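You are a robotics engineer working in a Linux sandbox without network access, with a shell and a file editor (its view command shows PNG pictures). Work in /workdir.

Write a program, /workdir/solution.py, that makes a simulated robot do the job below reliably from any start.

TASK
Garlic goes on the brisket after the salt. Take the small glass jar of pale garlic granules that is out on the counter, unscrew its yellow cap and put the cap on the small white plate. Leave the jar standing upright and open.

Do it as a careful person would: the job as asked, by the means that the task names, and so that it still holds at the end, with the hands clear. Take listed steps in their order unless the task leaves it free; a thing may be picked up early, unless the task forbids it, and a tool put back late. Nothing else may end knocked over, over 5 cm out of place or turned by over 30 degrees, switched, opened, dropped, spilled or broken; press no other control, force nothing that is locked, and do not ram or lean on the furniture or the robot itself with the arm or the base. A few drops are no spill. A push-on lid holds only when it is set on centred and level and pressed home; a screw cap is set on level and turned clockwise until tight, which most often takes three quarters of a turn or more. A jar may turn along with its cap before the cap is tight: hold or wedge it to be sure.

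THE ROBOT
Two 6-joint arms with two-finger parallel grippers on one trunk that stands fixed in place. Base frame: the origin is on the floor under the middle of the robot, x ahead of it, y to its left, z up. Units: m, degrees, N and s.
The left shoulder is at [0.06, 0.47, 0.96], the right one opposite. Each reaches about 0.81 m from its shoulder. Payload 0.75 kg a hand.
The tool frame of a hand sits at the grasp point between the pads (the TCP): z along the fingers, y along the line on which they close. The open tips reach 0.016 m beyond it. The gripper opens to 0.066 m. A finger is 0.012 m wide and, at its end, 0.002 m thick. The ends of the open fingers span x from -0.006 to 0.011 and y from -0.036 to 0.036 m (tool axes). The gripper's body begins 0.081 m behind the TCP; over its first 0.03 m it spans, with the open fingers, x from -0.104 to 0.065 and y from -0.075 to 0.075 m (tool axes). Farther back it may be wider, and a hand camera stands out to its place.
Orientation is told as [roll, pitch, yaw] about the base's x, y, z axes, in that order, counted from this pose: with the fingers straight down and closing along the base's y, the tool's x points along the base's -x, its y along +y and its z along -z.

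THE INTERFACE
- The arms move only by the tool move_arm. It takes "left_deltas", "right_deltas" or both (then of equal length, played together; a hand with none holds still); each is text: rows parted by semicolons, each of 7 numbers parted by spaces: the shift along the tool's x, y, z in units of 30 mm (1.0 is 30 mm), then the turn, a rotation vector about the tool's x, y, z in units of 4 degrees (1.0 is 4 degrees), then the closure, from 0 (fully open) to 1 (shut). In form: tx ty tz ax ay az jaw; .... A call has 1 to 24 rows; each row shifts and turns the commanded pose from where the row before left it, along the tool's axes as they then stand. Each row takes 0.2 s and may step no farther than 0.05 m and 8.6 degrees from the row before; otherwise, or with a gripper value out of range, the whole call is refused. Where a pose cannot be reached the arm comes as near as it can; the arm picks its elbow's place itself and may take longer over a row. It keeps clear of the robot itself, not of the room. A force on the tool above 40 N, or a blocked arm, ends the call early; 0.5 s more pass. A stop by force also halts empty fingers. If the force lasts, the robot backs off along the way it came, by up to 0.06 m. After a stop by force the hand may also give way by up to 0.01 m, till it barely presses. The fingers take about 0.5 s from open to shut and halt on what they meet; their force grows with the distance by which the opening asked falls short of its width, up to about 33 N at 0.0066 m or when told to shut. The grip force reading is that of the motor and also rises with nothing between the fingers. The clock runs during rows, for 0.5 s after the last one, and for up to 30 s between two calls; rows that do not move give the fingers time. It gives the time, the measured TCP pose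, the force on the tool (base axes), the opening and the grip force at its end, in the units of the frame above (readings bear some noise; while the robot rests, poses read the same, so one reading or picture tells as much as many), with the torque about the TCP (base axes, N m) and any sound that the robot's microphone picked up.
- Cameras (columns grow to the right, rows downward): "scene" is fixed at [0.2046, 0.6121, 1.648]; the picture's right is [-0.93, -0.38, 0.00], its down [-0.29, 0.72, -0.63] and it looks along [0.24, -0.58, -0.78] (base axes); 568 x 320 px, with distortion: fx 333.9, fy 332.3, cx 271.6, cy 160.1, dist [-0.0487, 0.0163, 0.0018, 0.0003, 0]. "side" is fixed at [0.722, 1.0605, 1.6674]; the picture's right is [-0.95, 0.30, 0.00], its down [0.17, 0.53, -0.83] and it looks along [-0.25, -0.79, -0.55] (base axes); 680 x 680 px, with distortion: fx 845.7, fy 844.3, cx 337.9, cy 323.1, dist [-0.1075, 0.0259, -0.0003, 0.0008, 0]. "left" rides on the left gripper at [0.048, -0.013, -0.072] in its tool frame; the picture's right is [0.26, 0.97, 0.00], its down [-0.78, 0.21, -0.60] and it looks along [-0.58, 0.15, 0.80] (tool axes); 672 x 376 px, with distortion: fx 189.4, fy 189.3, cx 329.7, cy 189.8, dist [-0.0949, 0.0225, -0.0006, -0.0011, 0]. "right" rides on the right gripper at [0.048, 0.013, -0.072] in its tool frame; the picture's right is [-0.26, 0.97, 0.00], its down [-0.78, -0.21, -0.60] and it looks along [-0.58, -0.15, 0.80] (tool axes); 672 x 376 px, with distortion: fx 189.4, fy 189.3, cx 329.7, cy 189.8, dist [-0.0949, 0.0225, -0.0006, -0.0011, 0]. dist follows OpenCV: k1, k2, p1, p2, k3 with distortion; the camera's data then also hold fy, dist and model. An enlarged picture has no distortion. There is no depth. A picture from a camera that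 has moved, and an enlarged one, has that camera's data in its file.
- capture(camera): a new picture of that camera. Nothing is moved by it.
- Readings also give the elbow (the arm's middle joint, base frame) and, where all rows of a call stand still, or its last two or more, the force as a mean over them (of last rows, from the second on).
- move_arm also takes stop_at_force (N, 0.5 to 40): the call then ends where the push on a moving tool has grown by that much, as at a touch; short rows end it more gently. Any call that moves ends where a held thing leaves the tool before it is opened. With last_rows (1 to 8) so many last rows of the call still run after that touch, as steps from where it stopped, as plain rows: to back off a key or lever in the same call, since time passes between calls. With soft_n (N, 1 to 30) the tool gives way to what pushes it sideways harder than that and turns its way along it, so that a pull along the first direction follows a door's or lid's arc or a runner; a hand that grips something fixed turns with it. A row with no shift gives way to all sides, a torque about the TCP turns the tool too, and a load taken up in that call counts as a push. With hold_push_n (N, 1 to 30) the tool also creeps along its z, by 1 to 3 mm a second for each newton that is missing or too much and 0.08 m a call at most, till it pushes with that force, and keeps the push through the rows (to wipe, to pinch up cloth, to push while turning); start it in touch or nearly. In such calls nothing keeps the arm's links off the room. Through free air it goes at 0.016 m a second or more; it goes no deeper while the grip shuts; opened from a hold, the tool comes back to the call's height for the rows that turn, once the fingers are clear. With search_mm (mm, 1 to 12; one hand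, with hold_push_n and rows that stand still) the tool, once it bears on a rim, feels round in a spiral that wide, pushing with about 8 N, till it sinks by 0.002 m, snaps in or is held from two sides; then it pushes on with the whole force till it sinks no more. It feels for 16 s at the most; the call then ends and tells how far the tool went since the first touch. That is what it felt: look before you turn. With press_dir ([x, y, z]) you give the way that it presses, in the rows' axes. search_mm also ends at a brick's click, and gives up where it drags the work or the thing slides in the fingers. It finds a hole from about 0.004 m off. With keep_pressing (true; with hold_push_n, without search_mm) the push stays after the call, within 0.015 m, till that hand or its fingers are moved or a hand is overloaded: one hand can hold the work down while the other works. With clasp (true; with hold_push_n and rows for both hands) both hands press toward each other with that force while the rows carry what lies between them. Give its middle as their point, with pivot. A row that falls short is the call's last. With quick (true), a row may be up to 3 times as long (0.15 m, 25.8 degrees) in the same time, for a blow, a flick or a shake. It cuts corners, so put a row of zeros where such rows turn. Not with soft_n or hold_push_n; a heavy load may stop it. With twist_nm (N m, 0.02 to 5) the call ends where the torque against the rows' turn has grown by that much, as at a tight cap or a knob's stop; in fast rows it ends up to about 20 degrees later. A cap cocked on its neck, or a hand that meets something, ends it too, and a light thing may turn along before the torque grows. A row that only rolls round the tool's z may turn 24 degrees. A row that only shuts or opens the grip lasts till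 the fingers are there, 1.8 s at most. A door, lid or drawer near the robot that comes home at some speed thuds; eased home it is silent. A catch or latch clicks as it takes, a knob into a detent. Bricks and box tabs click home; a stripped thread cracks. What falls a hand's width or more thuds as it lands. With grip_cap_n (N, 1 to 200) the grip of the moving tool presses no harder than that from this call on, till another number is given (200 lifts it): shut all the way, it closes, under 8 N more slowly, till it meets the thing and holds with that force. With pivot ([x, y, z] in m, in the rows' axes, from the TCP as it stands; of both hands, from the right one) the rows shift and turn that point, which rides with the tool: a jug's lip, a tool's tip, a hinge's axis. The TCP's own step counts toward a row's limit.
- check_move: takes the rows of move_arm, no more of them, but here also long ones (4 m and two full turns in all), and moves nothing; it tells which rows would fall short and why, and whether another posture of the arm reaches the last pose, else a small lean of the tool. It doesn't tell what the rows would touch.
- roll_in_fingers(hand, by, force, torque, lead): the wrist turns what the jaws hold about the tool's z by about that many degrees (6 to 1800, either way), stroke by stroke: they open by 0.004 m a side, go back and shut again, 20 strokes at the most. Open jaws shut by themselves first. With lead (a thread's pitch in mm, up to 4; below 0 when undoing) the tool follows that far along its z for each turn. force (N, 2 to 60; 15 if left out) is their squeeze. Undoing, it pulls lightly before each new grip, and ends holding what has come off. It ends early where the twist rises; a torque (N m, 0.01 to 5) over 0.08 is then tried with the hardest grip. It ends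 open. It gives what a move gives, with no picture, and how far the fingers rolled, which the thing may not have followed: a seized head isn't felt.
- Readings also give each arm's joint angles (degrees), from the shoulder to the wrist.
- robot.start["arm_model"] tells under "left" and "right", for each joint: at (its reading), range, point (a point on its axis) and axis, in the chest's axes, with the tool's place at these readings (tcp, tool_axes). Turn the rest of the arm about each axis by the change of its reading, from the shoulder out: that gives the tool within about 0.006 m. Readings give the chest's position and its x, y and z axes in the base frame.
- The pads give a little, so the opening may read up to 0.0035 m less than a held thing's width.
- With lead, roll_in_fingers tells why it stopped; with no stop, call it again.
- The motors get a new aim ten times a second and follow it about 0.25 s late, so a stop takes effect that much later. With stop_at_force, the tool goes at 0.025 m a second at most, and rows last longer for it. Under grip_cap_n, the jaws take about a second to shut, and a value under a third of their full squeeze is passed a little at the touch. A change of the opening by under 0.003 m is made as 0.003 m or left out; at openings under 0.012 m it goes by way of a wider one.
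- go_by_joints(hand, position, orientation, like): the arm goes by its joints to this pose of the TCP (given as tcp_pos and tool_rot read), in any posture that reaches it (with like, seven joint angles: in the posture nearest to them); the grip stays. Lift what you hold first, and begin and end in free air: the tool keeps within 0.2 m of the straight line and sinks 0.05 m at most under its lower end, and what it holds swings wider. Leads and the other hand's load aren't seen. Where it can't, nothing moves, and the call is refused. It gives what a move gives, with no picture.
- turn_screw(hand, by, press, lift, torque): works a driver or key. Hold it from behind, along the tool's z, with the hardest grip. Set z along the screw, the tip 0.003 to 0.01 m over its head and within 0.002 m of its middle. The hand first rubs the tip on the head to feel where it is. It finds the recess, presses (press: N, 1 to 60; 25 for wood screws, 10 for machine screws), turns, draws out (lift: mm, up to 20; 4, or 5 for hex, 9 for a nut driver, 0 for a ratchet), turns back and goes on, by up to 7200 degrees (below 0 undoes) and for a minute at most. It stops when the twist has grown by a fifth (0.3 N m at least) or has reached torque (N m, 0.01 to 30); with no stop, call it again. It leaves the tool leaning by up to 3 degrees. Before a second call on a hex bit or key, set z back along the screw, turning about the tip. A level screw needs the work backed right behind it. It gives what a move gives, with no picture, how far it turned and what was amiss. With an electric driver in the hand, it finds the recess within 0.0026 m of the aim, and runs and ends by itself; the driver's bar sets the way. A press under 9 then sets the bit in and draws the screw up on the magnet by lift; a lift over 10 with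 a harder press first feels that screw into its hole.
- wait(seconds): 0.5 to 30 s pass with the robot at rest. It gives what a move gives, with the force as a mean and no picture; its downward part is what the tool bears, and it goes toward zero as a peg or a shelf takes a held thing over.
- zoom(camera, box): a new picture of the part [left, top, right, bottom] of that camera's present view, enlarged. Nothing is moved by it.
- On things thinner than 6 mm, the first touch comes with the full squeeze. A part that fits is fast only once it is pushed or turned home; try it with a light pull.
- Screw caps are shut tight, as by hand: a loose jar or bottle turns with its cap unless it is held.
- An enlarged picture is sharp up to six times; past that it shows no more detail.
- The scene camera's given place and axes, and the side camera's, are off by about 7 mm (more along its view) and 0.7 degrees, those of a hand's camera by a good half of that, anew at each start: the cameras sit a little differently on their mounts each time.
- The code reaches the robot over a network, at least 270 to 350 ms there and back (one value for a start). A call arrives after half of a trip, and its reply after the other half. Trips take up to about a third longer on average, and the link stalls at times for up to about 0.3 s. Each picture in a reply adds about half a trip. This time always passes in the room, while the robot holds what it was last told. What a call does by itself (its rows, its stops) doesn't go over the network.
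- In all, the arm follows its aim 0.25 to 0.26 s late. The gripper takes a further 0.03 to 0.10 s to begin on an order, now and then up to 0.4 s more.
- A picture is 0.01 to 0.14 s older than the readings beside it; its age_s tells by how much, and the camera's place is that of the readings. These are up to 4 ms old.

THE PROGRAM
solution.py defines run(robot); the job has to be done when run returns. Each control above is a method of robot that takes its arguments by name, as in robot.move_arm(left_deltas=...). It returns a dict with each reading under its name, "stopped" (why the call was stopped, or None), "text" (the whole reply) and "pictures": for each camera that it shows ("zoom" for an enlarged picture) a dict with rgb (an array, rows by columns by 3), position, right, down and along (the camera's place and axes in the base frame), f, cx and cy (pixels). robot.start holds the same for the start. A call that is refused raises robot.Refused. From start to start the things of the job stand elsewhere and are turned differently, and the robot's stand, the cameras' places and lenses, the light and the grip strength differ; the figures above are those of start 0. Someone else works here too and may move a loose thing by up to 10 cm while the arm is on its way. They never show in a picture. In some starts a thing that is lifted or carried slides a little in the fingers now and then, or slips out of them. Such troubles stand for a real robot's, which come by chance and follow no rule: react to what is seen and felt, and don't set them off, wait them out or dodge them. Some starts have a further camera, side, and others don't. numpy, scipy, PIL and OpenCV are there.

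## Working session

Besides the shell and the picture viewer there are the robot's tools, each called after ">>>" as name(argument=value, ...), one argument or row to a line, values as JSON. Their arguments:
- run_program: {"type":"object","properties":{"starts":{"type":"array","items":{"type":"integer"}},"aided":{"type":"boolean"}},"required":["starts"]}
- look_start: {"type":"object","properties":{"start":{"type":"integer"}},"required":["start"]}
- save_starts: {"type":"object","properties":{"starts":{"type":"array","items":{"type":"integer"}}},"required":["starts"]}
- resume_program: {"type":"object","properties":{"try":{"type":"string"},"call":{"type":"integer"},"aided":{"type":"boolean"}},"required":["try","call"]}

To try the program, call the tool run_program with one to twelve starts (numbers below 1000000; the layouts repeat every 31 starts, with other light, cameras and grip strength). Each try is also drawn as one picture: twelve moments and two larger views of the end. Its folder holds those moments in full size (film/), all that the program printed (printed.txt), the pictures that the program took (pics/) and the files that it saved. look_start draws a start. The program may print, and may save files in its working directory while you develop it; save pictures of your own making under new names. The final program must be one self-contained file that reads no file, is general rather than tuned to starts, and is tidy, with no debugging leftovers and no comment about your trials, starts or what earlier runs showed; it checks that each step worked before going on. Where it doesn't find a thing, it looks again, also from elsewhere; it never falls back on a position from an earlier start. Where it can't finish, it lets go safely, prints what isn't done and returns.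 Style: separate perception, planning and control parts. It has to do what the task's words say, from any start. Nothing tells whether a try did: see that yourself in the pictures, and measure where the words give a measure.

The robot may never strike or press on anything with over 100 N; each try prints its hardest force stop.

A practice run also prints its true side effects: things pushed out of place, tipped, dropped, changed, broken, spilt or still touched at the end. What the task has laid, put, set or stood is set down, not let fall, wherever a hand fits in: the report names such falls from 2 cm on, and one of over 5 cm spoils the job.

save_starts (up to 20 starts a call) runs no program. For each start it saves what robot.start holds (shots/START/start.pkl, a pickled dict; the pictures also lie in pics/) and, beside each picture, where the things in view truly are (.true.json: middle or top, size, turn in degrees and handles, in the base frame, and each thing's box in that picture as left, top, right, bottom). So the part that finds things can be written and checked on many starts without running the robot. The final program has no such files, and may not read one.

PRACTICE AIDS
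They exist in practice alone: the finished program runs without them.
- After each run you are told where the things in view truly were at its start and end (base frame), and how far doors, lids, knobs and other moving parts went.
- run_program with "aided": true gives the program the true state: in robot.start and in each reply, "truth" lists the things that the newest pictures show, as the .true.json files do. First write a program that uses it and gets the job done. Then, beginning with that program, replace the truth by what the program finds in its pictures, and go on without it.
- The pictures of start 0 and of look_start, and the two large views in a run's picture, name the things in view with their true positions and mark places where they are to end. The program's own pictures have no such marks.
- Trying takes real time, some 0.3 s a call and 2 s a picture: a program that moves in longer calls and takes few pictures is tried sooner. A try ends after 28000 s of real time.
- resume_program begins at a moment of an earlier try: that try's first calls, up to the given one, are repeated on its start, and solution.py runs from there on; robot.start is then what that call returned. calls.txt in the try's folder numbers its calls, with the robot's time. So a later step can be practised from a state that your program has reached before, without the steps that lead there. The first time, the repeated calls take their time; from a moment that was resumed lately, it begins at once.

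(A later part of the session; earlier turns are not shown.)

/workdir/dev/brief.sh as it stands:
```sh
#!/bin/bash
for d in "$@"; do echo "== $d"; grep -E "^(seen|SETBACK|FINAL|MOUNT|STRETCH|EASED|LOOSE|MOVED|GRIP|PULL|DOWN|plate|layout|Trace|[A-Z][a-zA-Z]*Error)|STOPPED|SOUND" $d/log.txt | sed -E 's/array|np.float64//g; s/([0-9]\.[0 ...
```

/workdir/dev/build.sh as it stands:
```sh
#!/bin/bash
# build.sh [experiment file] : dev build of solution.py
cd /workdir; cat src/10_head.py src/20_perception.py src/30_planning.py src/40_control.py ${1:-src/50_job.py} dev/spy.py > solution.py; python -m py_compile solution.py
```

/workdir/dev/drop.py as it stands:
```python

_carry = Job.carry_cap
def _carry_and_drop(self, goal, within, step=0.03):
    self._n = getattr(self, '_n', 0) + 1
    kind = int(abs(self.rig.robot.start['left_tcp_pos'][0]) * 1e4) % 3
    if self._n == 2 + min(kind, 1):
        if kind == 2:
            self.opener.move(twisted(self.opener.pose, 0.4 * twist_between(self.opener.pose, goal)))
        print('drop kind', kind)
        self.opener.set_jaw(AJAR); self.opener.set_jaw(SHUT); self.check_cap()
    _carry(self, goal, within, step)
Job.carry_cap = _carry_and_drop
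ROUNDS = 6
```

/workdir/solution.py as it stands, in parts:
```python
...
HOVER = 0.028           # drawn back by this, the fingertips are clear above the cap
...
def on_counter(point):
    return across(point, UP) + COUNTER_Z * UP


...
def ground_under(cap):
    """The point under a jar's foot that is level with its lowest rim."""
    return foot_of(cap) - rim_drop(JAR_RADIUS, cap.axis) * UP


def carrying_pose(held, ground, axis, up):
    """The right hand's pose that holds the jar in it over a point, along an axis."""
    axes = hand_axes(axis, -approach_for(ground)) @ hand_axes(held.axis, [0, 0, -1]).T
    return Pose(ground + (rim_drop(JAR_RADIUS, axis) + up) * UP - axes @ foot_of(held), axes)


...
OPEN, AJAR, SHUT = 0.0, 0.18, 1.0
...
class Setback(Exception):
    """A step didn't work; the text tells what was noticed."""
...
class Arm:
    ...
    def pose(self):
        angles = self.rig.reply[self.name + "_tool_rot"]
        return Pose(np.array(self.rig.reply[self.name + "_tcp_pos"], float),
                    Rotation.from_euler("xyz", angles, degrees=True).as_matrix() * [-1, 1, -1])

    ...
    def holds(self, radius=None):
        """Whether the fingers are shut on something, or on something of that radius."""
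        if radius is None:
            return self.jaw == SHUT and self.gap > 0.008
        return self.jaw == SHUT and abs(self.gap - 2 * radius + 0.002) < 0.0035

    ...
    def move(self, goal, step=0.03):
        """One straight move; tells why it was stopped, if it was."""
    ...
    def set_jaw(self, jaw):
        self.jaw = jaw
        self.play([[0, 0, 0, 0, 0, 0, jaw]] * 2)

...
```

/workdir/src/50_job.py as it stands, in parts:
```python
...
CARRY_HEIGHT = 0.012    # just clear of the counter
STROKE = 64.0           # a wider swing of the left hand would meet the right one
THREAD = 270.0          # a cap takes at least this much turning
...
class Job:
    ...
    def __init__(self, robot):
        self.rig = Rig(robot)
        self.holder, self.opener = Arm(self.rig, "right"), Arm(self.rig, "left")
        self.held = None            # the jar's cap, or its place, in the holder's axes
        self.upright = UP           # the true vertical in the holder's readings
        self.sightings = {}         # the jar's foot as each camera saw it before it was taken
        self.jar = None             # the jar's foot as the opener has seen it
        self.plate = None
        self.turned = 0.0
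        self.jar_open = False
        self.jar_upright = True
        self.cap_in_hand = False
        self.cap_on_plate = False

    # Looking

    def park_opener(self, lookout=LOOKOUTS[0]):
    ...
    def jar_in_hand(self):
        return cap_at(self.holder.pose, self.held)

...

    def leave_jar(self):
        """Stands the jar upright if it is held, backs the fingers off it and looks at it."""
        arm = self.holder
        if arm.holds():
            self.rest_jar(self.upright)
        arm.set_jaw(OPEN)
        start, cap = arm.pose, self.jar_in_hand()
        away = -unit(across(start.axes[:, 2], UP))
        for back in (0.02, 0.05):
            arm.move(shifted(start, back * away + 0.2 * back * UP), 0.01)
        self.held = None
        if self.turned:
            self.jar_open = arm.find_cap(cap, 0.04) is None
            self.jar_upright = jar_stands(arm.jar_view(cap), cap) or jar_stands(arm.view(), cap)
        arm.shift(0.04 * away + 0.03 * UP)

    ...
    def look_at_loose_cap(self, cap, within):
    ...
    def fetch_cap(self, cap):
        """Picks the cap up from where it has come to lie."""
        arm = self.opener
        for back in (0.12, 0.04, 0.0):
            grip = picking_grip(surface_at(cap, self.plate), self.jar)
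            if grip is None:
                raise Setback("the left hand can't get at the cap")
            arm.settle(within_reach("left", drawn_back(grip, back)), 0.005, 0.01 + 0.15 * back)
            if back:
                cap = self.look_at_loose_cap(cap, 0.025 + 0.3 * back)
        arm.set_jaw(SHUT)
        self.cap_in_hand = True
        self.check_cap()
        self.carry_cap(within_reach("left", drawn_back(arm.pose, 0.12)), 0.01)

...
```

>>> run_program(
  starts=[1,4,7,10,13,16,19,22],
  aided=true,
)

```text
start 1: the program ran to its end; ended at 151 s after 98 calls; force stops 0; side effects: none; picture: runs/021_start1/film.png
truly, at the start (base frame, m): spice jar middle [0.478, 0.038, 0.96], turned 61.0 degrees; side plate middle [0.473, 0.223, 0.92], turned -108.0 degrees; lid middle [0.478, 0.038, 1.004], turned 61.0 degrees
truly, at the end (base frame, m): spice jar middle [0.36, 0.086, 0.96], turned 80.0 degrees; side plate middle [0.473, 0.223, 0.92], turned -108.0 degrees; paper towel on the roll middle [0.639, -0.383, 1.067], its own corners [[0.706, -0.399, 0.93], [0.707, -0.398, 1.201], [0.648, -0.315, 1.204], [0.653, -0.314, 0.933]], 3% lying open; paper towel on the roll middle [0.659, -0.343, 1.066], its own corners [[0.583, -0.379, 0.93], [0.563, -0.358, 1.2], [0.707, -0.398, 1.201], [0.707, -0.399, 0.93]], 5% lying open; roll of paper towels middle [0.658, -0.37, 1.069], turned -90.0 degrees; wooden towel holder middle [0.658, -0.37, 1.089], turned -65.0 degrees; pepper lid middle [0.702, -0.166, 1.039], turned -125.0 degrees; lid middle [0.445, 0.181, 0.925], turned 127.0 degrees; jar of black pepper middle [0.702, -0.166, 0.977], turned -125.0 degrees; tap lever middle [0.64, 0.58, 0.98], turned to -0.0 degrees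 (shut 0.0, open 40.0); mixer tap spout middle [0.718, 0.52, 1.181], turned to 0.0 degrees (shut 0.0, open 60.0); bottle of dish soap middle [0.622, 0.68, 1.017], turned 80.0 degrees
truly, parts that move: mixer tap spout turns from 0 (shut) to 60 (open) degrees: 0 at the start, 0 to 0 on the way, 0 at the end; tap lever turns from 0 (shut) to 40 (open) degrees: -0 at the start, -0 to -0 on the way, -0 at the end
drop kind 2
Setback: the cap is not in the fingers
Done: the jar stands open and its cap lies on the plate.

start 4: the program ran to its end; ended at 150 s after 96 calls; force stops 0; side effects: none; picture: runs/021_start4/film.png
truly, at the start (base frame, m): spice jar middle [0.376, 0.062, 0.96], turned 48.0 degrees; side plate middle [0.47, 0.228, 0.92], turned -91.0 degrees; lid middle [0.376, 0.062, 1.004], turned 48.0 degrees; pepper lid middle [0.702, -0.166, 1.039], turned -125.0 degrees
truly, at the end (base frame, m): spice jar middle [0.364, 0.093, 0.96], turned 50.0 degrees; side plate middle [0.47, 0.228, 0.92], turned -91.0 degrees; paper towel on the roll middle [0.639, -0.383, 1.067], its own corners [[0.706, -0.399, 0.93], [0.707, -0.398, 1.201], [0.648, -0.315, 1.204], [0.653, -0.314, 0.933]], 3% lying open; paper towel on the roll middle [0.659, -0.343, 1.066], its own corners [[0.583, -0.379, 0.93], [0.563, -0.358, 1.2], [0.707, -0.398, 1.201], [0.707, -0.399, 0.93]], 5% lying open; roll of paper towels middle [0.658, -0.37, 1.069], turned -90.0 degrees; wooden towel holder middle [0.658, -0.37, 1.089], turned -65.0 degrees; pepper lid middle [0.702, -0.166, 1.039], turned -125.0 degrees; lid middle [0.456, 0.208, 0.925], turned -143.0 degrees; jar of black pepper middle [0.702, -0.166, 0.977], turned -125.0 degrees;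 cap of the dish soap middle [0.622, 0.68, 1.117], turned 80.0 degrees; tap lever middle [0.64, 0.58, 0.98], turned to -0.0 degrees (shut 0.0, open 40.0); mixer tap spout middle [0.718, 0.52, 1.181], turned to 0.0 degrees (shut 0.0, open 60.0); bottle of dish soap middle [0.622, 0.68, 1.017], turned 80.0 degrees
truly, parts that move: tap lever turns from 0 (shut) to 40 (open) degrees: -0 at the start, -0 to -0 on the way, -0 at the end; mixer tap spout turns from 0 (shut) to 60 (open) degrees: 0 at the start, 0 to 0 on the way, 0 at the end
drop kind 2
Setback: the cap is not in the fingers
Done: the jar stands open and its cap lies on the plate.

start 7: the program ran to its end; ended at 250 s after 158 calls; force stops 0; side effects: none; picture: runs/021_start7/film.png
truly, at the start (base frame, m): spice jar middle [0.419, -0.182, 0.96], turned -164.0 degrees; side plate middle [0.393, 0.169, 0.92], turned -165.0 degrees; lid middle [0.419, -0.182, 1.004], turned -164.0 degrees; cap of the dish soap middle [0.622, 0.58, 1.117], turned 80.0 degrees; bottle of dish soap middle [0.622, 0.58, 1.017], turned 80.0 degrees; tap lever middle [0.64, 0.48, 0.98], turned to -0.0 degrees (shut 0.0, open 40.0); paper towel on the roll middle [0.639, -0.483, 1.067], its own corners [[0.706, -0.499, 0.93], [0.707, -0.498, 1.201], [0.648, -0.415, 1.204], [0.653, -0.414, 0.933]], 3% lying open; paper towel on the roll middle [0.659, -0.442, 1.066], its own corners [[0.583, -0.479, 0.93], [0.563, -0.458, 1.2], [0.707, -0.498, 1.201], [0.707, -0.498, 0.93]], 5% lying open; mixer tap spout middle [0.718, 0.42, 1.181], turned to 0.0 degrees (shut 0.0, open 60.0); roll of paper towels middle [0.658, -0.47, 1.069], turned -90.0 degrees; pepper lid middle [0.703, -0.266,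 1.039], turned -125.0 degrees
truly, at the end (base frame, m): spice jar middle [0.351, -0.006, 0.96], turned -140.0 degrees; side plate middle [0.393, 0.169, 0.92], turned -165.0 degrees; paper towel on the roll middle [0.659, -0.442, 1.066], its own corners [[0.583, -0.479, 0.93], [0.563, -0.458, 1.2], [0.707, -0.498, 1.201], [0.707, -0.498, 0.93]], 5% lying open; paper towel on the roll middle [0.639, -0.483, 1.067], its own corners [[0.706, -0.499, 0.93], [0.707, -0.498, 1.201], [0.648, -0.415, 1.204], [0.653, -0.414, 0.933]], 3% lying open; roll of paper towels middle [0.658, -0.47, 1.069], turned -90.0 degrees; pepper lid middle [0.703, -0.266, 1.039], turned -125.0 degrees; jar of black pepper middle [0.703, -0.266, 0.977], turned -125.0 degrees; cap of the dish soap middle [0.622, 0.58, 1.117], turned 80.0 degrees; wooden towel holder middle [0.658, -0.47, 1.089], turned -65.0 degrees; lid middle [0.391, 0.17, 0.925], turned -87.0 degrees; tap lever middle [0.64, 0.48, 0.98], turned to -0.0 degrees (shut 0.0, open 40.0); bottle of dish soap middle [0.622, 0.58, 1.017], turned 80.0 degrees; mixer tap spout middle [0.718, 0.42, 1.181], turned to 0.0 degrees (shut 0.0, open 60.0)
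truly, parts that move: tap lever turns from 0 (shut) to 40 (open) degrees: -0 at the start, -0 to -0 on the way, -0 at the end; mixer tap spout turns from 0 (shut) to 60 (open) degrees: 0 at the start, 0 to 0 on the way, 0 at the end; left spice cupboard door turns from 0 (shut) to 105 (open) degrees: 0 at the start, 0 to 0 on the way, 0 at the end
Setback: the jar has slid in the fingers
drop kind 1
Setback: the cap is not in the fingers
Done: the jar stands open and its cap lies on the plate.

start 10: the program ran to its end; ended at 186 s after 128 calls; force stops 0; side effects: none; picture: runs/021_start10/film.png
truly, at the start (base frame, m): spice jar middle [0.521, -0.019, 0.96], turned -76.0 degrees; side plate middle [0.406, 0.312, 0.92], turned -7.0 degrees; lid middle [0.521, -0.019, 1.004], turned -76.0 degrees; paper towel on the roll middle [0.639, -0.283, 1.067], its own corners [[0.706, -0.299, 0.93], [0.707, -0.298, 1.201], [0.648, -0.215, 1.204], [0.653, -0.214, 0.933]], 3% lying open; paper towel on the roll middle [0.659, -0.242, 1.066], its own corners [[0.583, -0.279, 0.93], [0.563, -0.258, 1.2], [0.707, -0.298, 1.201], [0.707, -0.298, 0.93]], 5% lying open; roll of paper towels middle [0.658, -0.27, 1.069], turned -90.0 degrees; pepper lid middle [0.703, -0.066, 1.039], turned -125.0 degrees
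truly, at the end (base frame, m): spice jar middle [0.407, 0.104, 0.96], turned -62.0 degrees; side plate middle [0.406, 0.312, 0.92], turned -7.0 degrees; paper towel on the roll middle [0.639, -0.283, 1.067], its own corners [[0.706, -0.299, 0.93], [0.707, -0.298, 1.201], [0.648, -0.215, 1.204], [0.653, -0.214, 0.933]], 3% lying open; roll of paper towels middle [0.658, -0.27, 1.069], turned -90.0 degrees; lid middle [0.412, 0.319, 0.925], turned 72.0 degrees; paper towel on the roll middle [0.659, -0.242, 1.066], its own corners [[0.583, -0.279, 0.93], [0.563, -0.258, 1.2], [0.707, -0.298, 1.201], [0.707, -0.298, 0.93]], 5% lying open; wooden towel holder middle [0.658, -0.27, 1.089], turned -65.0 degrees; pepper lid middle [0.703, -0.066, 1.039], turned -125.0 degrees; jar of black pepper middle [0.703, -0.066, 0.977], turned -125.0 degrees; tongs middle [0.708, -0.546, 0.925], turned -8.0 degrees
truly, parts that move: left spice cupboard door turns from 0 (shut) to 105 (open) degrees: 0 at the start, 0 to 0 on the way, 0 at the end; tap lever turns from 0 (shut) to 40 (open) degrees: -0 at the start, -0 to -0 on the way, -0 at the end
drop kind 2
Setback: the cap is not in the fingers
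Done: the jar stands open and its cap lies on the plate.

start 13: the program ran to its end; ended at 209 s after 140 calls; force stops 0; side effects: none; picture: runs/021_start13/film.png
truly, at the start (base frame, m): spice jar middle [0.529, -0.072, 0.96], turned -72.0 degrees; side plate middle [0.411, 0.234, 0.92], turned -120.0 degrees; lid middle [0.529, -0.072, 1.004], turned -72.0 degrees; paper towel on the roll middle [0.639, -0.383, 1.067], its own corners [[0.706, -0.399, 0.93], [0.707, -0.398, 1.201], [0.648, -0.315, 1.204], [0.653, -0.314, 0.933]], 3% lying open; paper towel on the roll middle [0.659, -0.343, 1.066], its own corners [[0.583, -0.379, 0.93], [0.563, -0.358, 1.2], [0.707, -0.398, 1.201], [0.707, -0.399, 0.93]], 5% lying open; roll of paper towels middle [0.658, -0.37, 1.069], turned -90.0 degrees; pepper lid middle [0.702, -0.166, 1.039], turned -125.0 degrees; jar of black pepper middle [0.702, -0.166, 0.977], turned -125.0 degrees; wooden towel holder middle [0.658, -0.37, 1.089], turned -65.0 degrees
truly, at the end (base frame, m): spice jar middle [0.406, 0.064, 0.96], turned -47.0 degrees; side plate middle [0.411, 0.234, 0.92], turned -120.0 degrees; paper towel on the roll middle [0.639, -0.383, 1.067], its own corners [[0.706, -0.399, 0.93], [0.707, -0.398, 1.201], [0.648, -0.315, 1.204], [0.653, -0.314, 0.933]], 3% lying open; paper towel on the roll middle [0.659, -0.343, 1.066], its own corners [[0.583, -0.379, 0.93], [0.563, -0.358, 1.2], [0.707, -0.398, 1.201], [0.707, -0.399, 0.93]], 5% lying open; roll of paper towels middle [0.658, -0.37, 1.069], turned -90.0 degrees; wooden towel holder middle [0.658, -0.37, 1.089], turned -65.0 degrees; pepper lid middle [0.702, -0.166, 1.039], turned -125.0 degrees; jar of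 black pepper middle [0.702, -0.166, 0.977], turned -125.0 degrees; cap of the dish soap middle [0.622, 0.68, 1.117], turned 80.0 degrees; tap lever middle [0.64, 0.58, 0.98], turned to -0.0 degrees (shut 0.0, open 40.0); mixer tap spout middle [0.718, 0.52, 1.181], turned to 0.0 degrees (shut 0.0, open 60.0); lid middle [0.446, 0.085, 0.93], turned 40.0 degrees; bottle of dish soap middle [0.622, 0.68, 1.017], turned 80.0 degrees
truly, parts that move: tap lever turns from 0 (shut) to 40 (open) degrees: -0 at the start, -0 to -0 on the way, -0 at the end; mixer tap spout turns from 0 (shut) to 60 (open) degrees: 0 at the start, 0 to 0 on the way, 0 at the end
drop kind 1
Setback: the cap is not in the fingers
Setback: the left hand can't get at the cap
Setback: the left hand can't get at the cap
Setback: the left hand can't get at the cap
Setback: the left hand can't get at the cap
Setback: the left hand can't get at the cap
Not done: the cap was not seen on the plate

start 16: the program ran to its end; ended at 146 s after 97 calls; force stops 0; side effects: none; picture: runs/021_start16/film.png
truly, at the start (base frame, m): spice jar middle [0.406, -0.143, 0.96], turned -76.0 degrees; side plate middle [0.414, 0.224, 0.92], turned -23.0 degrees; lid middle [0.406, -0.143, 1.004], turned -76.0 degrees; cap of the dish soap middle [0.622, 0.58, 1.117], turned 80.0 degrees; bottle of dish soap middle [0.622, 0.58, 1.017], turned 80.0 degrees; tap lever middle [0.64, 0.48, 0.98], turned to -0.0 degrees (shut 0.0, open 40.0); mixer tap spout middle [0.718, 0.42, 1.181], turned to 0.0 degrees (shut 0.0, open 60.0); sponge middle [0.62, 0.7, 0.927]; paper towel on the roll middle [0.639, -0.483, 1.067], its own corners [[0.706, -0.499, 0.93], [0.707, -0.498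, 1.201], [0.648, -0.415, 1.204], [0.653, -0.414, 0.933]], 3% lying open; paper towel on the roll middle [0.658, -0.443, 1.066], its own corners [[0.583, -0.479, 0.93], [0.563, -0.458, 1.2], [0.707, -0.498, 1.201], [0.707, -0.499, 0.93]], 5% lying open; roll of paper towels middle [0.658, -0.47, 1.069], turned -90.0 degrees; pepper lid middle [0.702, -0.266, 1.039], turned -125.0 degrees; wooden towel holder middle [0.658, -0.47, 1.089], turned -65.0 degrees; jar of black pepper middle [0.702, -0.266, 0.977], turned -125.0 degrees
truly, at the end (base frame, m): spice jar middle [0.363, 0.074, 0.96], turned -58.0 degrees; side plate middle [0.414, 0.224, 0.92], turned -23.0 degrees; lid middle [0.355, 0.225, 0.936], turned -154.0 degrees; paper towel on the roll middle [0.658, -0.443, 1.066], its own corners [[0.583, -0.479, 0.93], [0.563, -0.458, 1.2], [0.707, -0.498, 1.201], [0.707, -0.499, 0.93]], 5% lying open; paper towel on the roll middle [0.639, -0.483, 1.067], its own corners [[0.706, -0.499, 0.93], [0.707, -0.498, 1.201], [0.648, -0.415, 1.204], [0.653, -0.414, 0.933]], 3% lying open; roll of paper towels middle [0.658, -0.47, 1.069], turned -90.0 degrees; pepper lid middle [0.702, -0.266, 1.039], turned -125.0 degrees; jar of black pepper middle [0.702, -0.266, 0.977], turned -125.0 degrees; wooden towel holder middle [0.658, -0.47, 1.089], turned -65.0 degrees; cap of the dish soap middle [0.622, 0.58, 1.117], turned 80.0 degrees; tap lever middle [0.64, 0.48, 0.98], turned to -0.0 degrees (shut 0.0, open 40.0); bottle of dish soap middle [0.622, 0.58, 1.017], turned 80.0 degrees; mixer tap spout middle [0.718, 0.42, 1.181], turned to 0.0 degrees (shut 0.0, open 60.0)
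truly, parts that move: tap lever turns from 0 (shut) to 40 (open) degrees: -0 at the start, -0 to -0 on the way, -0 at the end; mixer tap spout turns from 0 (shut) to 60 (open) degrees: 0 at the start, 0 to 0 on the way, 0 at the end
drop kind 2
Setback: the cap is not in the fingers
Done: the jar stands open and its cap lies on the plate.

start 19: the program ran to its end; ended at 207 s after 139 calls; force stops 0; side effects: none; picture: runs/021_start19/film.png
truly, at the start (base frame, m): spice jar middle [0.523, -0.059, 0.96], turned -51.0 degrees; side plate middle [0.421, 0.219, 0.92], turned -134.0 degrees; lid middle [0.523, -0.059, 1.004], turned -51.0 degrees; pepper lid middle [0.703, -0.216, 1.039], turned -125.0 degrees; paper towel on the roll middle [0.659, -0.392, 1.066], its own corners [[0.583, -0.429, 0.93], [0.563, -0.408, 1.2], [0.707, -0.448, 1.201], [0.707, -0.448, 0.93]], 5% lying open; paper towel on the roll middle [0.639, -0.433, 1.067], its own corners [[0.706, -0.449, 0.93], [0.707, -0.448, 1.201], [0.648, -0.365, 1.204], [0.653, -0.364, 0.933]], 3% lying open; roll of paper towels middle [0.658, -0.42, 1.069], turned -90.0 degrees; jar of black pepper middle [0.703, -0.216, 0.977], turned -125.0 degrees
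truly, at the end (base frame, m): spice jar middle [0.393, 0.067, 0.96], turned -36.0 degrees; side plate middle [0.42, 0.212, 0.92], turned -135.0 degrees; paper towel on the roll middle [0.639, -0.433, 1.067], its own corners [[0.706, -0.449, 0.93], [0.707, -0.448, 1.201], [0.648, -0.365, 1.204], [0.653, -0.364, 0.933]], 3% lying open; paper towel on the roll middle [0.659, -0.392, 1.066], its own corners [[0.583, -0.429, 0.93], [0.563, -0.408, 1.2], [0.707, -0.448, 1.201], [0.707, -0.448, 0.93]], 5% lying open; roll of paper towels middle [0.658, -0.42, 1.069], turned -90.0 degrees; wooden towel holder middle [0.658, -0.42, 1.089], turned -65.0 degrees; pepper lid middle [0.703, -0.216, 1.039], turned -125.0 degrees; lid middle [0.421, 0.218, 0.925], turned -134.0 degrees; jar of black pepper middle [0.703, -0.216, 0.977], turned -125.0 degrees; cap of the dish soap middle [0.622, 0.63, 1.117], turned 80.0 degrees; tap lever middle [0.64, 0.53, 0.98], turned to -0.0 degrees (shut 0.0, open 40.0); bottle of dish soap middle [0.622, 0.63, 1.017], turned 80.0 degrees; mixer tap spout middle [0.718, 0.47, 1.181], turned to 0.0 degrees (shut 0.0, open 60.0)
truly, parts that move: tap lever turns from 0 (shut) to 40 (open) degrees: -0 at the start, -0 to -0 on the way, -0 at the end; mixer tap spout turns from 0 (shut) to 60 (open) degrees: 0 at the start, 0 to 0 on the way, 0 at the end
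drop kind 1
Setback: the cap is not in the fingers
Done: the jar stands open and its cap lies on the plate.

start 22: the program ran to its end; ended at 202 s after 131 calls; force stops 1, the hardest at 50 N; side effects: none; picture: runs/021_start22/film.png
truly, at the start (base frame, m): spice jar middle [0.523, -0.032, 0.96], turned 117.0 degrees; side plate middle [0.407, 0.275, 0.92], turned -98.0 degrees; lid middle [0.523, -0.032, 1.004], turned 117.0 degrees; paper towel on the roll middle [0.659, -0.343, 1.066], its own corners [[0.583, -0.379, 0.93], [0.563, -0.358, 1.2], [0.707, -0.398, 1.201], [0.707, -0.399, 0.93]], 5% lying open; paper towel on the roll middle [0.639, -0.383, 1.067], its own corners [[0.706, -0.399, 0.93], [0.707, -0.398, 1.201], [0.648, -0.315, 1.204], [0.653, -0.314, 0.933]], 3% lying open; roll of paper towels middle [0.658, -0.37, 1.069], turned -90.0 degrees; pepper lid middle [0.702, -0.166, 1.039], turned -125.0 degrees; jar of black pepper middle [0.702, -0.166, 0.977], turned -125.0 degrees; wooden towel holder middle [0.658, -0.37, 1.089], turned -65.0 degrees
truly, at the end (base frame, m): spice jar middle [0.397, 0.096, 0.96], turned 146.0 degrees; side plate middle [0.409, 0.267, 0.92], turned -98.0 degrees; paper towel on the roll middle [0.639, -0.383, 1.067], its own corners [[0.706, -0.399, 0.93], [0.707, -0.398, 1.201], [0.648, -0.315, 1.204], [0.653, -0.314, 0.933]], 3% lying open; paper towel on the roll middle [0.659, -0.343, 1.066], its own corners [[0.583, -0.379, 0.93], [0.563, -0.358, 1.2], [0.707, -0.398, 1.201], [0.707, -0.399, 0.93]], 5% lying open; roll of paper towels middle [0.658, -0.37, 1.069], turned -90.0 degrees; lid middle [0.414, 0.267, 0.925], turned 157.0 degrees; wooden towel holder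 middle [0.658, -0.37, 1.089], turned -65.0 degrees; pepper lid middle [0.702, -0.166, 1.039], turned -125.0 degrees; jar of black pepper middle [0.702, -0.166, 0.977], turned -125.0 degrees; cap of the dish soap middle [0.622, 0.68, 1.117], turned 80.0 degrees; tap lever middle [0.64, 0.58, 0.98], turned to -0.0 degrees (shut 0.0, open 40.0); mixer tap spout middle [0.718, 0.52, 1.181], turned to 0.0 degrees (shut 0.0, open 60.0); bottle of dish soap middle [0.622, 0.68, 1.017], turned 80.0 degrees
truly, parts that move: tap lever turns from 0 (shut) to 40 (open) degrees: -0 at the start, -0 to -0 on the way, -0 at the end; mixer tap spout turns from 0 (shut) to 60 (open) degrees: 0 at the start, 0 to 0 on the way, 0 at the end
drop kind 1
Setback: the cap is not in the fingers
Done: the jar stands open and its cap lies on the plate.
```

```bash
cd /workdir && grep -n -A60 "SETBACK the cap" runs/021_start22/log.txt | grep -E "LOOSE|FINAL|STOPPED|truth|MV left|SEARCH|plate " | sed -E 's/array|np.float64//g; s/([0-9]\.[0-9]{3})[0-9]+/\1/g; s/ +/ /g' | cut -c1-260; echo; grep -n -B6 -A10 STOPPED runs/021_start22/log.txt | sed -E 's/array|np.float64//g; s/ +/ /g' | cut -c1-260
```

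```text
260- truth {'spice jar': ([0.402, 0.097, 0.96], 0, 136.0), 'side plate': ([0.407, 0.275, 0.92], 0, -98.0), 'lid': ([0.425, 0.125, 0.929], 90, -51.0)}
263- truth {'spice jar': ([0.402, 0.097, 0.96], 0, 136.0), 'side plate': ([0.407, 0.275, 0.92], 0, -98.0), 'lid': ([0.425, 0.125, 0.929], 90, -51.0)}
267- truth {'spice jar': ([0.402, 0.097, 0.96], 0, 136.0), 'side plate': ([0.407, 0.275, 0.92], 0, -98.0), 'lid': ([0.425, 0.125, 0.929], 90, -51.0)}
281-MV left way [-60. 101. -12.] err [ 0.6 -0.9 0.6] [-0.1 0.1 -0.3]
282- truth {'spice jar': ([0.402, 0.097, 0.96], 0, 136.0), 'side plate': ([0.407, 0.275, 0.92], 0, -98.0), 'lid': ([0.425, 0.125, 0.929], 90, -51.0)}
284-plate [0.397 0.277 0.91 ] (([0.384, 0.263, 0.91 ]), np.float32(0.796)) 0.065
285-FINAL None

319- l [0.4163, 0.1226, 0.9385] [0.6, -24.4, -119.5] F[7.8, 0.9, 28.2] T[0.9, 0.86, -0.36] gap 0.066 0.5 q[35, 28, 0, 78, 25, 74, -92]
320-MV left way [-1. -0. -6.] err [0.7 0.2 6.1] [-0.6 -0.3 0.2]
321-#104 move_arm {'left_deltas': 1} t=162.9
322- l [0.416, 0.1224, 0.9383] [0.7, -23.8, -119.8] F[-10.7, 12.3, 25.8] T[0.75, 0.4, -0.1] gap 0.066 0.5 q[35, 28, 0, 78, 25, 74, -91]
323-MV left way [-1. -0. -6.] err [ 0.4 -0. 5.9] [-0.1 -0.7 -0. ]
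324-#105 move_arm {'left_deltas': 2} t=164.0
325: l [0.4103, 0.1244, 0.939] [-0.5, -23.1, -120.2] F[-2.0, 1.0, 0.5] T[-0.07, -0.34, 0.07] gap 0.0428 0.1 q[36, 27, 0, 78, 24, 75, -91] STOPPED stopped in row 1 (left hand): the force on the tool passed its limit at 50 N (the readings are from after the stop
326-#106 move_arm {'left_deltas': 5} t=165.9
327- l [0.4343, 0.1641, 1.0378] [-2.1, -23.3, -119.3] F[-12.6, 6.5, -8.7] T[-0.11, -0.2, 0.07] gap 0.0352 33.2 q[30, 26, 0, 61, 23, 95, -88]
328-MV left way [ 25. 40. 110.] err [ -0.6 -0.5 -11.6] [0.6 1.4 0.3]
329-#107 move_arm {'left_deltas': 1} t=167.0
330- l [0.4356, 0.1662, 1.0535] [-0.4, -23.0, -120.2] F[-0.5, 0.3, -8.4] T[-0.24, -0.18, 0.12] gap 0.0352 33.1 q[30, 25, 0, 59, 23, 96, -88]
331-MV left way [ 1. 0. 12.] err [0.7 1.6 4.1] [ 0. -0.1 0. ]
332-#108 move_arm {'left_deltas': 22} t=172.2
333- l [0.3377, 0.2558, 1.0377] [-0.2, -0.6, 7.4] F[12.0, -8.6, 3.2] T[-0.28, -0.18, -0.01] gap 0.0348 33.2 q[38, -2, 0, 96, 0, 85, 45]
334-MV left way [-98. 91. -18.] err [ 0.3 -1.1 2.7] [-0.1 -0.6 -0. ]
335- truth {'spice jar': ([0.397, 0.096, 0.96], 0, 146.0), 'side plate': ([0.407, 0.275, 0.92], 0, -98.0), 'lid': ([0.336, 0.254, 1.041], 106, 112.0)}
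```

View /workdir/runs/021_start22/film.png

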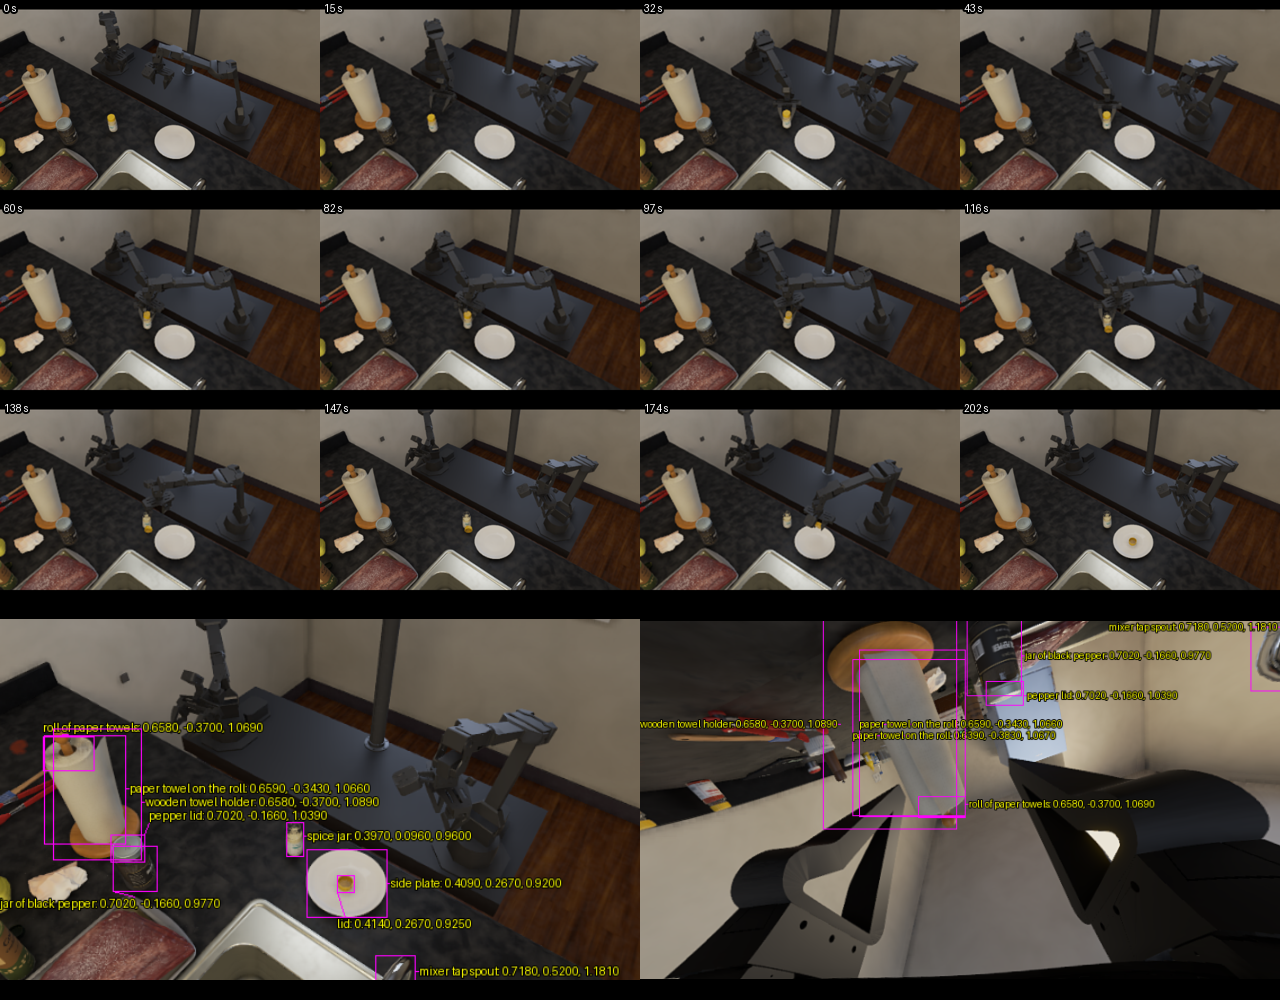

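```bash
cd /workdir && python - <<'E'
def sub(path, old, new):
    s = open(path).read(); assert s.count(old) == 1, (path, old, s.count(old)); open(path, 'w').write(s.replace(old, new))
J='src/50_job.py'
sub(J, '''        for back in (0.12, 0.04, 0.0):
''', '''        for back in (0.12, 0.04, 0.012):
''')
sub(J, '''            if back:
                cap = self.look_at_loose_cap(cap, 0.025 + 0.3 * back)
        arm.set_jaw(SHUT)
''', '''            if back > HOVER:
                cap = self.look_at_loose_cap(cap, 0.025 + 0.3 * back)
        arm.move(grip, 0.01)
        arm.set_jaw(SHUT)
''')
sub(J, '''            self.cap_in_hand = False
            raise Setback("the cap is not in the fingers")
''', '''            self.cap_in_hand = False
            self.cap_by_jar = np.linalg.norm(on_counter(self.opener.pose.place) - self.jar) < 0.11
            raise Setback("the cap is not in the fingers")
''')
sub(J, '''        self.cap_in_hand = False
        self.cap_on_plate = False

''', '''        self.cap_in_hand = False
        self.cap_by_jar = False     # it has slipped out of the fingers close to the jar
        self.cap_on_plate = False

''')
sub(J, '''    def leave_jar(self):
        """Stands the jar upright if it is held, backs the fingers off it and looks at it."""
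        arm = self.holder
        if arm.holds():
''', '''    def move_jar_aside(self):
        """Makes room for the left hand to pick up a cap that has fallen beside the jar."""
        ground = ground_under(self.jar_in_hand())
        for place in (ground, ground + ASIDE):
            self.holder.move(carrying_pose(self.held, place, self.upright, CARRY_HEIGHT), 0.01)
        self.jar, self.cap_by_jar = self.jar + ASIDE, False

    def leave_jar(self):
        """Stands the jar upright if it is held, backs the fingers off it and looks at it."""
        arm = self.holder
        if arm.holds():
            if self.cap_by_jar:
                self.move_jar_aside()
''')
sub(J, '''STROKE = 64.0 ''', '''ASIDE = np.array([0.0, -0.08, 0.0])             # along the counter, away from the plate
STROKE = 64.0 ''')
E
sed -i 's/kind = int(abs.*/kind = int(abs(self.rig.robot.start["left_tcp_pos"][0]) * 1e4) % 2/' dev/drop.py
dev/build.sh && cat dev/drop.py >> solution.py
```

```text
(no output)
```

>>> run_program(
  starts=[13,22,6,11,17,25],
  aided=true,
)

```text
start 13: the program ran to its end; ended at 216 s after 152 calls; force stops 0; side effects: none; picture: runs/022_start13/film.png
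truly, at the start (base frame, m): spice jar middle [0.529, -0.072, 0.96], turned -72.0 degrees; side plate middle [0.411, 0.234, 0.92], turned -120.0 degrees; lid middle [0.529, -0.072, 1.004], turned -72.0 degrees; paper towel on the roll middle [0.639, -0.383, 1.067], its own corners [[0.706, -0.399, 0.93], [0.707, -0.398, 1.201], [0.648, -0.315, 1.204], [0.653, -0.314, 0.933]], 3% lying open; paper towel on the roll middle [0.659, -0.343, 1.066], its own corners [[0.583, -0.379, 0.93], [0.563, -0.358, 1.2], [0.707, -0.398, 1.201], [0.707, -0.399, 0.93]], 5% lying open; roll of paper towels middle [0.658, -0.37, 1.069], turned -90.0 degrees; pepper lid middle [0.702, -0.166, 1.039], turned -125.0 degrees; jar of black pepper middle [0.702, -0.166, 0.977], turned -125.0 degrees; wooden towel holder middle [0.658, -0.37, 1.089], turned -65.0 degrees
truly, at the end (base frame, m): spice jar middle [0.4, -0.017, 0.96], turned -52.0 degrees; side plate middle [0.435, 0.224, 0.92], turned -140.0 degrees; paper towel on the roll middle [0.639, -0.383, 1.067], its own corners [[0.706, -0.399, 0.93], [0.707, -0.398, 1.201], [0.648, -0.315, 1.204], [0.653, -0.314, 0.933]], 3% lying open; paper towel on the roll middle [0.659, -0.343, 1.066], its own corners [[0.583, -0.379, 0.93], [0.563, -0.358, 1.2], [0.707, -0.398, 1.201], [0.707, -0.399, 0.93]], 5% lying open; roll of paper towels middle [0.658, -0.37, 1.069], turned -90.0 degrees; wooden towel holder middle [0.658, -0.37, 1.089], turned -65.0 degrees; lid middle [0.455, 0.226, 0.936], turned -175.0 degrees; pepper lid middle [0.702, -0.166, 1.039], turned -125.0 degrees; jar of black pepper middle [0.702, -0.166, 0.977], turned -125.0 degrees; cap of the dish soap middle [0.622, 0.68, 1.117], turned 80.0 degrees; tap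 lever middle [0.64, 0.58, 0.98], turned to -0.0 degrees (shut 0.0, open 40.0); mixer tap spout middle [0.718, 0.52, 1.181], turned to 0.0 degrees (shut 0.0, open 60.0); bottle of dish soap middle [0.622, 0.68, 1.017], turned 80.0 degrees
truly, parts that move: tap lever turns from 0 (shut) to 40 (open) degrees: -0 at the start, -0 to -0 on the way, -0 at the end; mixer tap spout turns from 0 (shut) to 60 (open) degrees: 0 at the start, 0 to 0 on the way, 0 at the end
drop kind 0
Setback: the cap is not in the fingers
Done: the jar stands open and its cap lies on the plate.

start 22: the program ran to its end; ended at 206 s after 137 calls; force stops 0; side effects: none; picture: runs/022_start22/film.png
truly, at the start (base frame, m): spice jar middle [0.523, -0.032, 0.96], turned 117.0 degrees; side plate middle [0.407, 0.275, 0.92], turned -98.0 degrees; lid middle [0.523, -0.032, 1.004], turned 117.0 degrees; paper towel on the roll middle [0.659, -0.343, 1.066], its own corners [[0.583, -0.379, 0.93], [0.563, -0.358, 1.2], [0.707, -0.398, 1.201], [0.707, -0.399, 0.93]], 5% lying open; paper towel on the roll middle [0.639, -0.383, 1.067], its own corners [[0.706, -0.399, 0.93], [0.707, -0.398, 1.201], [0.648, -0.315, 1.204], [0.653, -0.314, 0.933]], 3% lying open; roll of paper towels middle [0.658, -0.37, 1.069], turned -90.0 degrees; pepper lid middle [0.702, -0.166, 1.039], turned -125.0 degrees; jar of black pepper middle [0.702, -0.166, 0.977], turned -125.0 degrees; wooden towel holder middle [0.658, -0.37, 1.089], turned -65.0 degrees
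truly, at the end (base frame, m): spice jar middle [0.406, 0.029, 0.96], turned 131.0 degrees; side plate middle [0.406, 0.27, 0.92], turned -98.0 degrees; paper towel on the roll middle [0.639, -0.383, 1.067], its own corners [[0.706, -0.399, 0.93], [0.707, -0.398, 1.201], [0.648, -0.315, 1.204], [0.653, -0.314, 0.933]], 3% lying open; paper towel on the roll middle [0.659, -0.343, 1.066], its own corners [[0.583, -0.379, 0.93], [0.563, -0.358, 1.2], [0.707, -0.398, 1.201], [0.707, -0.399, 0.93]], 5% lying open; roll of paper towels middle [0.658, -0.37, 1.069], turned -90.0 degrees; lid middle [0.395, 0.265, 0.936], turned -104.0 degrees; wooden towel holder middle [0.658, -0.37, 1.089], turned -65.0 degrees; pepper lid middle [0.702, -0.166, 1.039], turned -125.0 degrees; jar of black pepper middle [0.702, -0.166, 0.977], turned -125.0 degrees; cap of the dish soap middle [0.622, 0.68, 1.117], turned 80.0 degrees; tap lever middle [0.64, 0.58, 0.98], turned to -0.0 degrees (shut 0.0, open 40.0); mixer tap spout middle [0.718, 0.52, 1.181], turned to 0.0 degrees (shut 0.0, open 60.0); bottle of dish soap middle [0.622, 0.68, 1.017], turned 80.0 degrees
truly, parts that move: tap lever turns from 0 (shut) to 40 (open) degrees: -0 at the start, -0 to -0 on the way, -0 at the end; mixer tap spout turns from 0 (shut) to 60 (open) degrees: 0 at the start, 0 to 0 on the way, 0 at the end; left spice cupboard door turns from 0 (shut) to 105 (open) degrees: 0 at the start, 0 to 0 on the way, 0 at the end
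drop kind 1
Setback: the cap is not in the fingers
Done: the jar stands open and its cap lies on the plate.

start 6: the program ran to its end; ended at 247 s after 153 calls; force stops 0; side effects: garlic/cap on the floor; picture: runs/022_start6/film.png
truly, at the start (base frame, m): spice jar middle [0.538, -0.124, 0.96], turned 38.0 degrees; side plate middle [0.476, 0.076, 0.92], turned -58.0 degrees; lid middle [0.538, -0.124, 1.004], turned 38.0 degrees
truly, at the end (base frame, m): spice jar middle [0.411, -0.158, 0.96], turned 48.0 degrees; side plate middle [0.476, 0.076, 0.92], turned -58.0 degrees; paper towel on the roll middle [0.689, -0.433, 1.067], its own corners [[0.756, -0.449, 0.93], [0.757, -0.448, 1.201], [0.698, -0.365, 1.204], [0.703, -0.364, 0.933]], 3% lying open; paper towel on the roll middle [0.709, -0.393, 1.066], its own corners [[0.633, -0.429, 0.93], [0.613, -0.408, 1.2], [0.757, -0.448, 1.201], [0.757, -0.449, 0.93]], 5% lying open; roll of paper towels middle [0.708, -0.42, 1.069], turned -90.0 degrees; wooden towel holder middle [0.708, -0.42, 1.089], turned -65.0 degrees; pepper lid middle [0.752, -0.216, 1.039], turned -125.0 degrees; jar of black pepper middle [0.752, -0.216, 0.977], turned -125.0 degrees; cap of the dish soap middle [0.672, 0.63, 1.117], turned 80.0 degrees; tap lever middle [0.69, 0.53, 0.98], turned to -0.0 degrees (shut 0.0, open 40.0)
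truly, parts that move: tap lever turns from 0 (shut) to 40 (open) degrees: -0 at the start, -0 to -0 on the way, -0 at the end
drop kind 0
Setback: the cap is not in the fingers
Setback: the left hand's camera lost the cap
Setback: the left hand's camera lost the cap
Setback: the left hand's camera lost the cap
Setback: the left hand's camera lost the cap
Setback: the left hand's camera lost the cap
Not done: the cap was not seen on the plate

start 11: the program ran to its end; ended at 211 s after 140 calls; force stops 0; side effects: none; picture: runs/022_start11/film.png
truly, at the start (base frame, m): spice jar middle [0.455, -0.206, 0.96], turned 163.0 degrees; side plate middle [0.52, 0.002, 0.92], turned 19.0 degrees; lid middle [0.455, -0.206, 1.004], turned 163.0 degrees; cap of the dish soap middle [0.672, 0.58, 1.117], turned 80.0 degrees; bottle of dish soap middle [0.672, 0.58, 1.017], turned 80.0 degrees; tap lever middle [0.69, 0.48, 0.98], turned to -0.0 degrees (shut 0.0, open 40.0); mixer tap spout middle [0.768, 0.42, 1.181], turned to 0.0 degrees (shut 0.0, open 60.0); sponge middle [0.67, 0.7, 0.927]; paper towel on the roll middle [0.689, -0.483, 1.067], its own corners [[0.756, -0.499, 0.93], [0.757, -0.498, 1.201], [0.698, -0.415, 1.204], [0.703, -0.414, 0.933]], 3% lying open; paper towel on the roll middle [0.709, -0.442, 1.066], its own corners [[0.633, -0.479, 0.93], [0.613, -0.458, 1.2], [0.757, -0.498, 1.201], [0.757, -0.498, 0.93]], 5% lying open; roll of paper towels middle [0.708, -0.47, 1.069], turned -90.0 degrees
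truly, at the end (base frame, m): spice jar middle [0.387, -0.169, 0.96], turned -180.0 degrees; side plate middle [0.521, 0.002, 0.92], turned 19.0 degrees; paper towel on the roll middle [0.709, -0.442, 1.066], its own corners [[0.633, -0.479, 0.93], [0.613, -0.458, 1.2], [0.757, -0.498, 1.201], [0.757, -0.498, 0.93]], 5% lying open; paper towel on the roll middle [0.689, -0.483, 1.067], its own corners [[0.756, -0.499, 0.93], [0.757, -0.498, 1.201], [0.698, -0.415, 1.204], [0.703, -0.414, 0.933]], 3% lying open; roll of paper towels middle [0.708, -0.47, 1.069], turned -90.0 degrees; pepper lid middle [0.753, -0.266, 1.039], turned -125.0 degrees; lid middle [0.487, 0.03, 0.925], turned 92.0 degrees; cap of the dish soap middle [0.672, 0.58, 1.117], turned 80.0 degrees; jar of black pepper middle [0.753, -0.266, 0.977], turned -125.0 degrees; wooden towel holder middle [0.708, -0.47, 1.089], turned -65.0 degrees; tap lever middle [0.69, 0.48, 0.98], turned to -0.0 degrees (shut 0.0, open 40.0); bottle of dish soap middle [0.672, 0.58, 1.017], turned 80.0 degrees
truly, parts that move: tap lever turns from 0 (shut) to 40 (open) degrees: -0 at the start, -0 to -0 on the way, -0 at the end; mixer tap spout turns from 0 (shut) to 60 (open) degrees: 0 at the start, 0 to 0 on the way, 0 at the end
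drop kind 1
Setback: the cap is not in the fingers
Done: the jar stands open and its cap lies on the plate.

start 17: the program ran to its end; ended at 165 s after 106 calls; force stops 0; side effects: none; picture: runs/022_start17/film.png
truly, at the start (base frame, m): spice jar middle [0.423, -0.16, 0.96], turned -153.0 degrees; side plate middle [0.446, 0.06, 0.92], turned 94.0 degrees; lid middle [0.423, -0.16, 1.004], turned -153.0 degrees; cap of the dish soap middle [0.672, 0.58, 1.117], turned 80.0 degrees; bottle of dish soap middle [0.672, 0.58, 1.017], turned 80.0 degrees; tap lever middle [0.69, 0.48, 0.98], turned to -0.0 degrees (shut 0.0, open 40.0); paper towel on the roll middle [0.689, -0.483, 1.067], its own corners [[0.756, -0.499, 0.93], [0.757, -0.498, 1.201], [0.698, -0.415, 1.204], [0.703, -0.414, 0.933]], 3% lying open; paper towel on the roll middle [0.708, -0.443, 1.066], its own corners [[0.633, -0.479, 0.93], [0.613, -0.458, 1.2], [0.757, -0.498, 1.201], [0.757, -0.499, 0.93]], 5% lying open; roll of paper towels middle [0.708, -0.47, 1.069], turned -90.0 degrees; mixer tap spout middle [0.768, 0.42, 1.181], turned to 0.0 degrees (shut 0.0, open 60.0); wooden towel holder middle [0.708, -0.47, 1.089], turned -65.0 degrees; pepper lid middle [0.752, -0.266, 1.039], turned -125.0 degrees; sponge middle [0.67, 0.7, 0.927]; jar of black pepper middle [0.752, -0.266, 0.977], turned -125.0 degrees
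truly, at the end (base frame, m): spice jar middle [0.41, -0.181, 0.96], turned -149.0 degrees; side plate middle [0.446, 0.06, 0.92], turned 94.0 degrees; paper towel on the roll middle [0.689, -0.483, 1.067], its own corners [[0.756, -0.499, 0.93], [0.757, -0.498, 1.201], [0.698, -0.415, 1.204], [0.703, -0.414, 0.933]], 3% lying open; paper towel on the roll middle [0.708, -0.443, 1.066], its own corners [[0.633, -0.479, 0.93], [0.613, -0.458, 1.2], [0.757, -0.498, 1.201], [0.757, -0.499, 0.93]], 5% lying open; roll of paper towels middle [0.708, -0.47, 1.069], turned -90.0 degrees; lid middle [0.42, 0.023, 0.925], turned -170.0 degrees; pepper lid middle [0.752, -0.266, 1.039], turned -125.0 degrees; cap of the dish soap middle [0.672, 0.58, 1.117], turned 80.0 degrees; wooden towel holder middle [0.708, -0.47, 1.089], turned -65.0 degrees; jar of black pepper middle [0.752, -0.266, 0.977], turned -125.0 degrees; tap lever middle [0.69, 0.48, 0.98], turned to -0.0 degrees (shut 0.0, open 40.0); bottle of dish soap middle [0.672, 0.58, 1.017], turned 80.0 degrees
truly, parts that move: tap lever turns from 0 (shut) to 40 (open) degrees: -0 at the start, -0 to -0 on the way, -0 at the end; mixer tap spout turns from 0 (shut) to 60 (open) degrees: 0 at the start, 0 to 0 on the way, 0 at the end
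drop kind 0
Setback: the cap is not in the fingers
Done: the jar stands open and its cap lies on the plate.

start 25: the program ran to its end; ended at 206 s after 134 calls; force stops 0; side effects: none; picture: runs/022_start25/film.png
truly, at the start (base frame, m): spice jar middle [0.49, -0.099, 0.96], turned 2.0 degrees; side plate middle [0.42, 0.258, 0.92], turned -76.0 degrees; lid middle [0.49, -0.099, 1.004], turned 2.0 degrees; paper towel on the roll middle [0.689, -0.383, 1.067], its own corners [[0.756, -0.399, 0.93], [0.757, -0.398, 1.201], [0.698, -0.315, 1.204], [0.703, -0.314, 0.933]], 3% lying open; paper towel on the roll middle [0.709, -0.342, 1.066], its own corners [[0.633, -0.379, 0.93], [0.613, -0.358, 1.2], [0.757, -0.398, 1.201], [0.757, -0.398, 0.93]], 5% lying open
truly, at the end (base frame, m): spice jar middle [0.403, 0.013, 0.96], turned 17.0 degrees; side plate middle [0.417, 0.272, 0.92], turned -78.0 degrees; lid middle [0.408, 0.292, 0.925], turned 24.0 degrees; paper towel on the roll middle [0.689, -0.383, 1.067], its own corners [[0.756, -0.399, 0.93], [0.757, -0.398, 1.201], [0.698, -0.315, 1.204], [0.703, -0.314, 0.933]], 3% lying open; paper towel on the roll middle [0.709, -0.342, 1.066], its own corners [[0.633, -0.379, 0.93], [0.613, -0.358, 1.2], [0.757, -0.398, 1.201], [0.757, -0.398, 0.93]], 5% lying open; roll of paper towels middle [0.708, -0.37, 1.069], turned -90.0 degrees; wooden towel holder middle [0.708, -0.37, 1.089], turned -65.0 degrees; pepper lid middle [0.753, -0.166, 1.039], turned -125.0 degrees; jar of black pepper middle [0.753, -0.166, 0.977], turned -125.0 degrees
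truly, parts that move: tap lever turns from 0 (shut) to 40 (open) degrees: -0 at the start, -0 to -0 on the way, -0 at the end
drop kind 1
Setback: the cap is not in the fingers
Done: the jar stands open and its cap lies on the plate.
```

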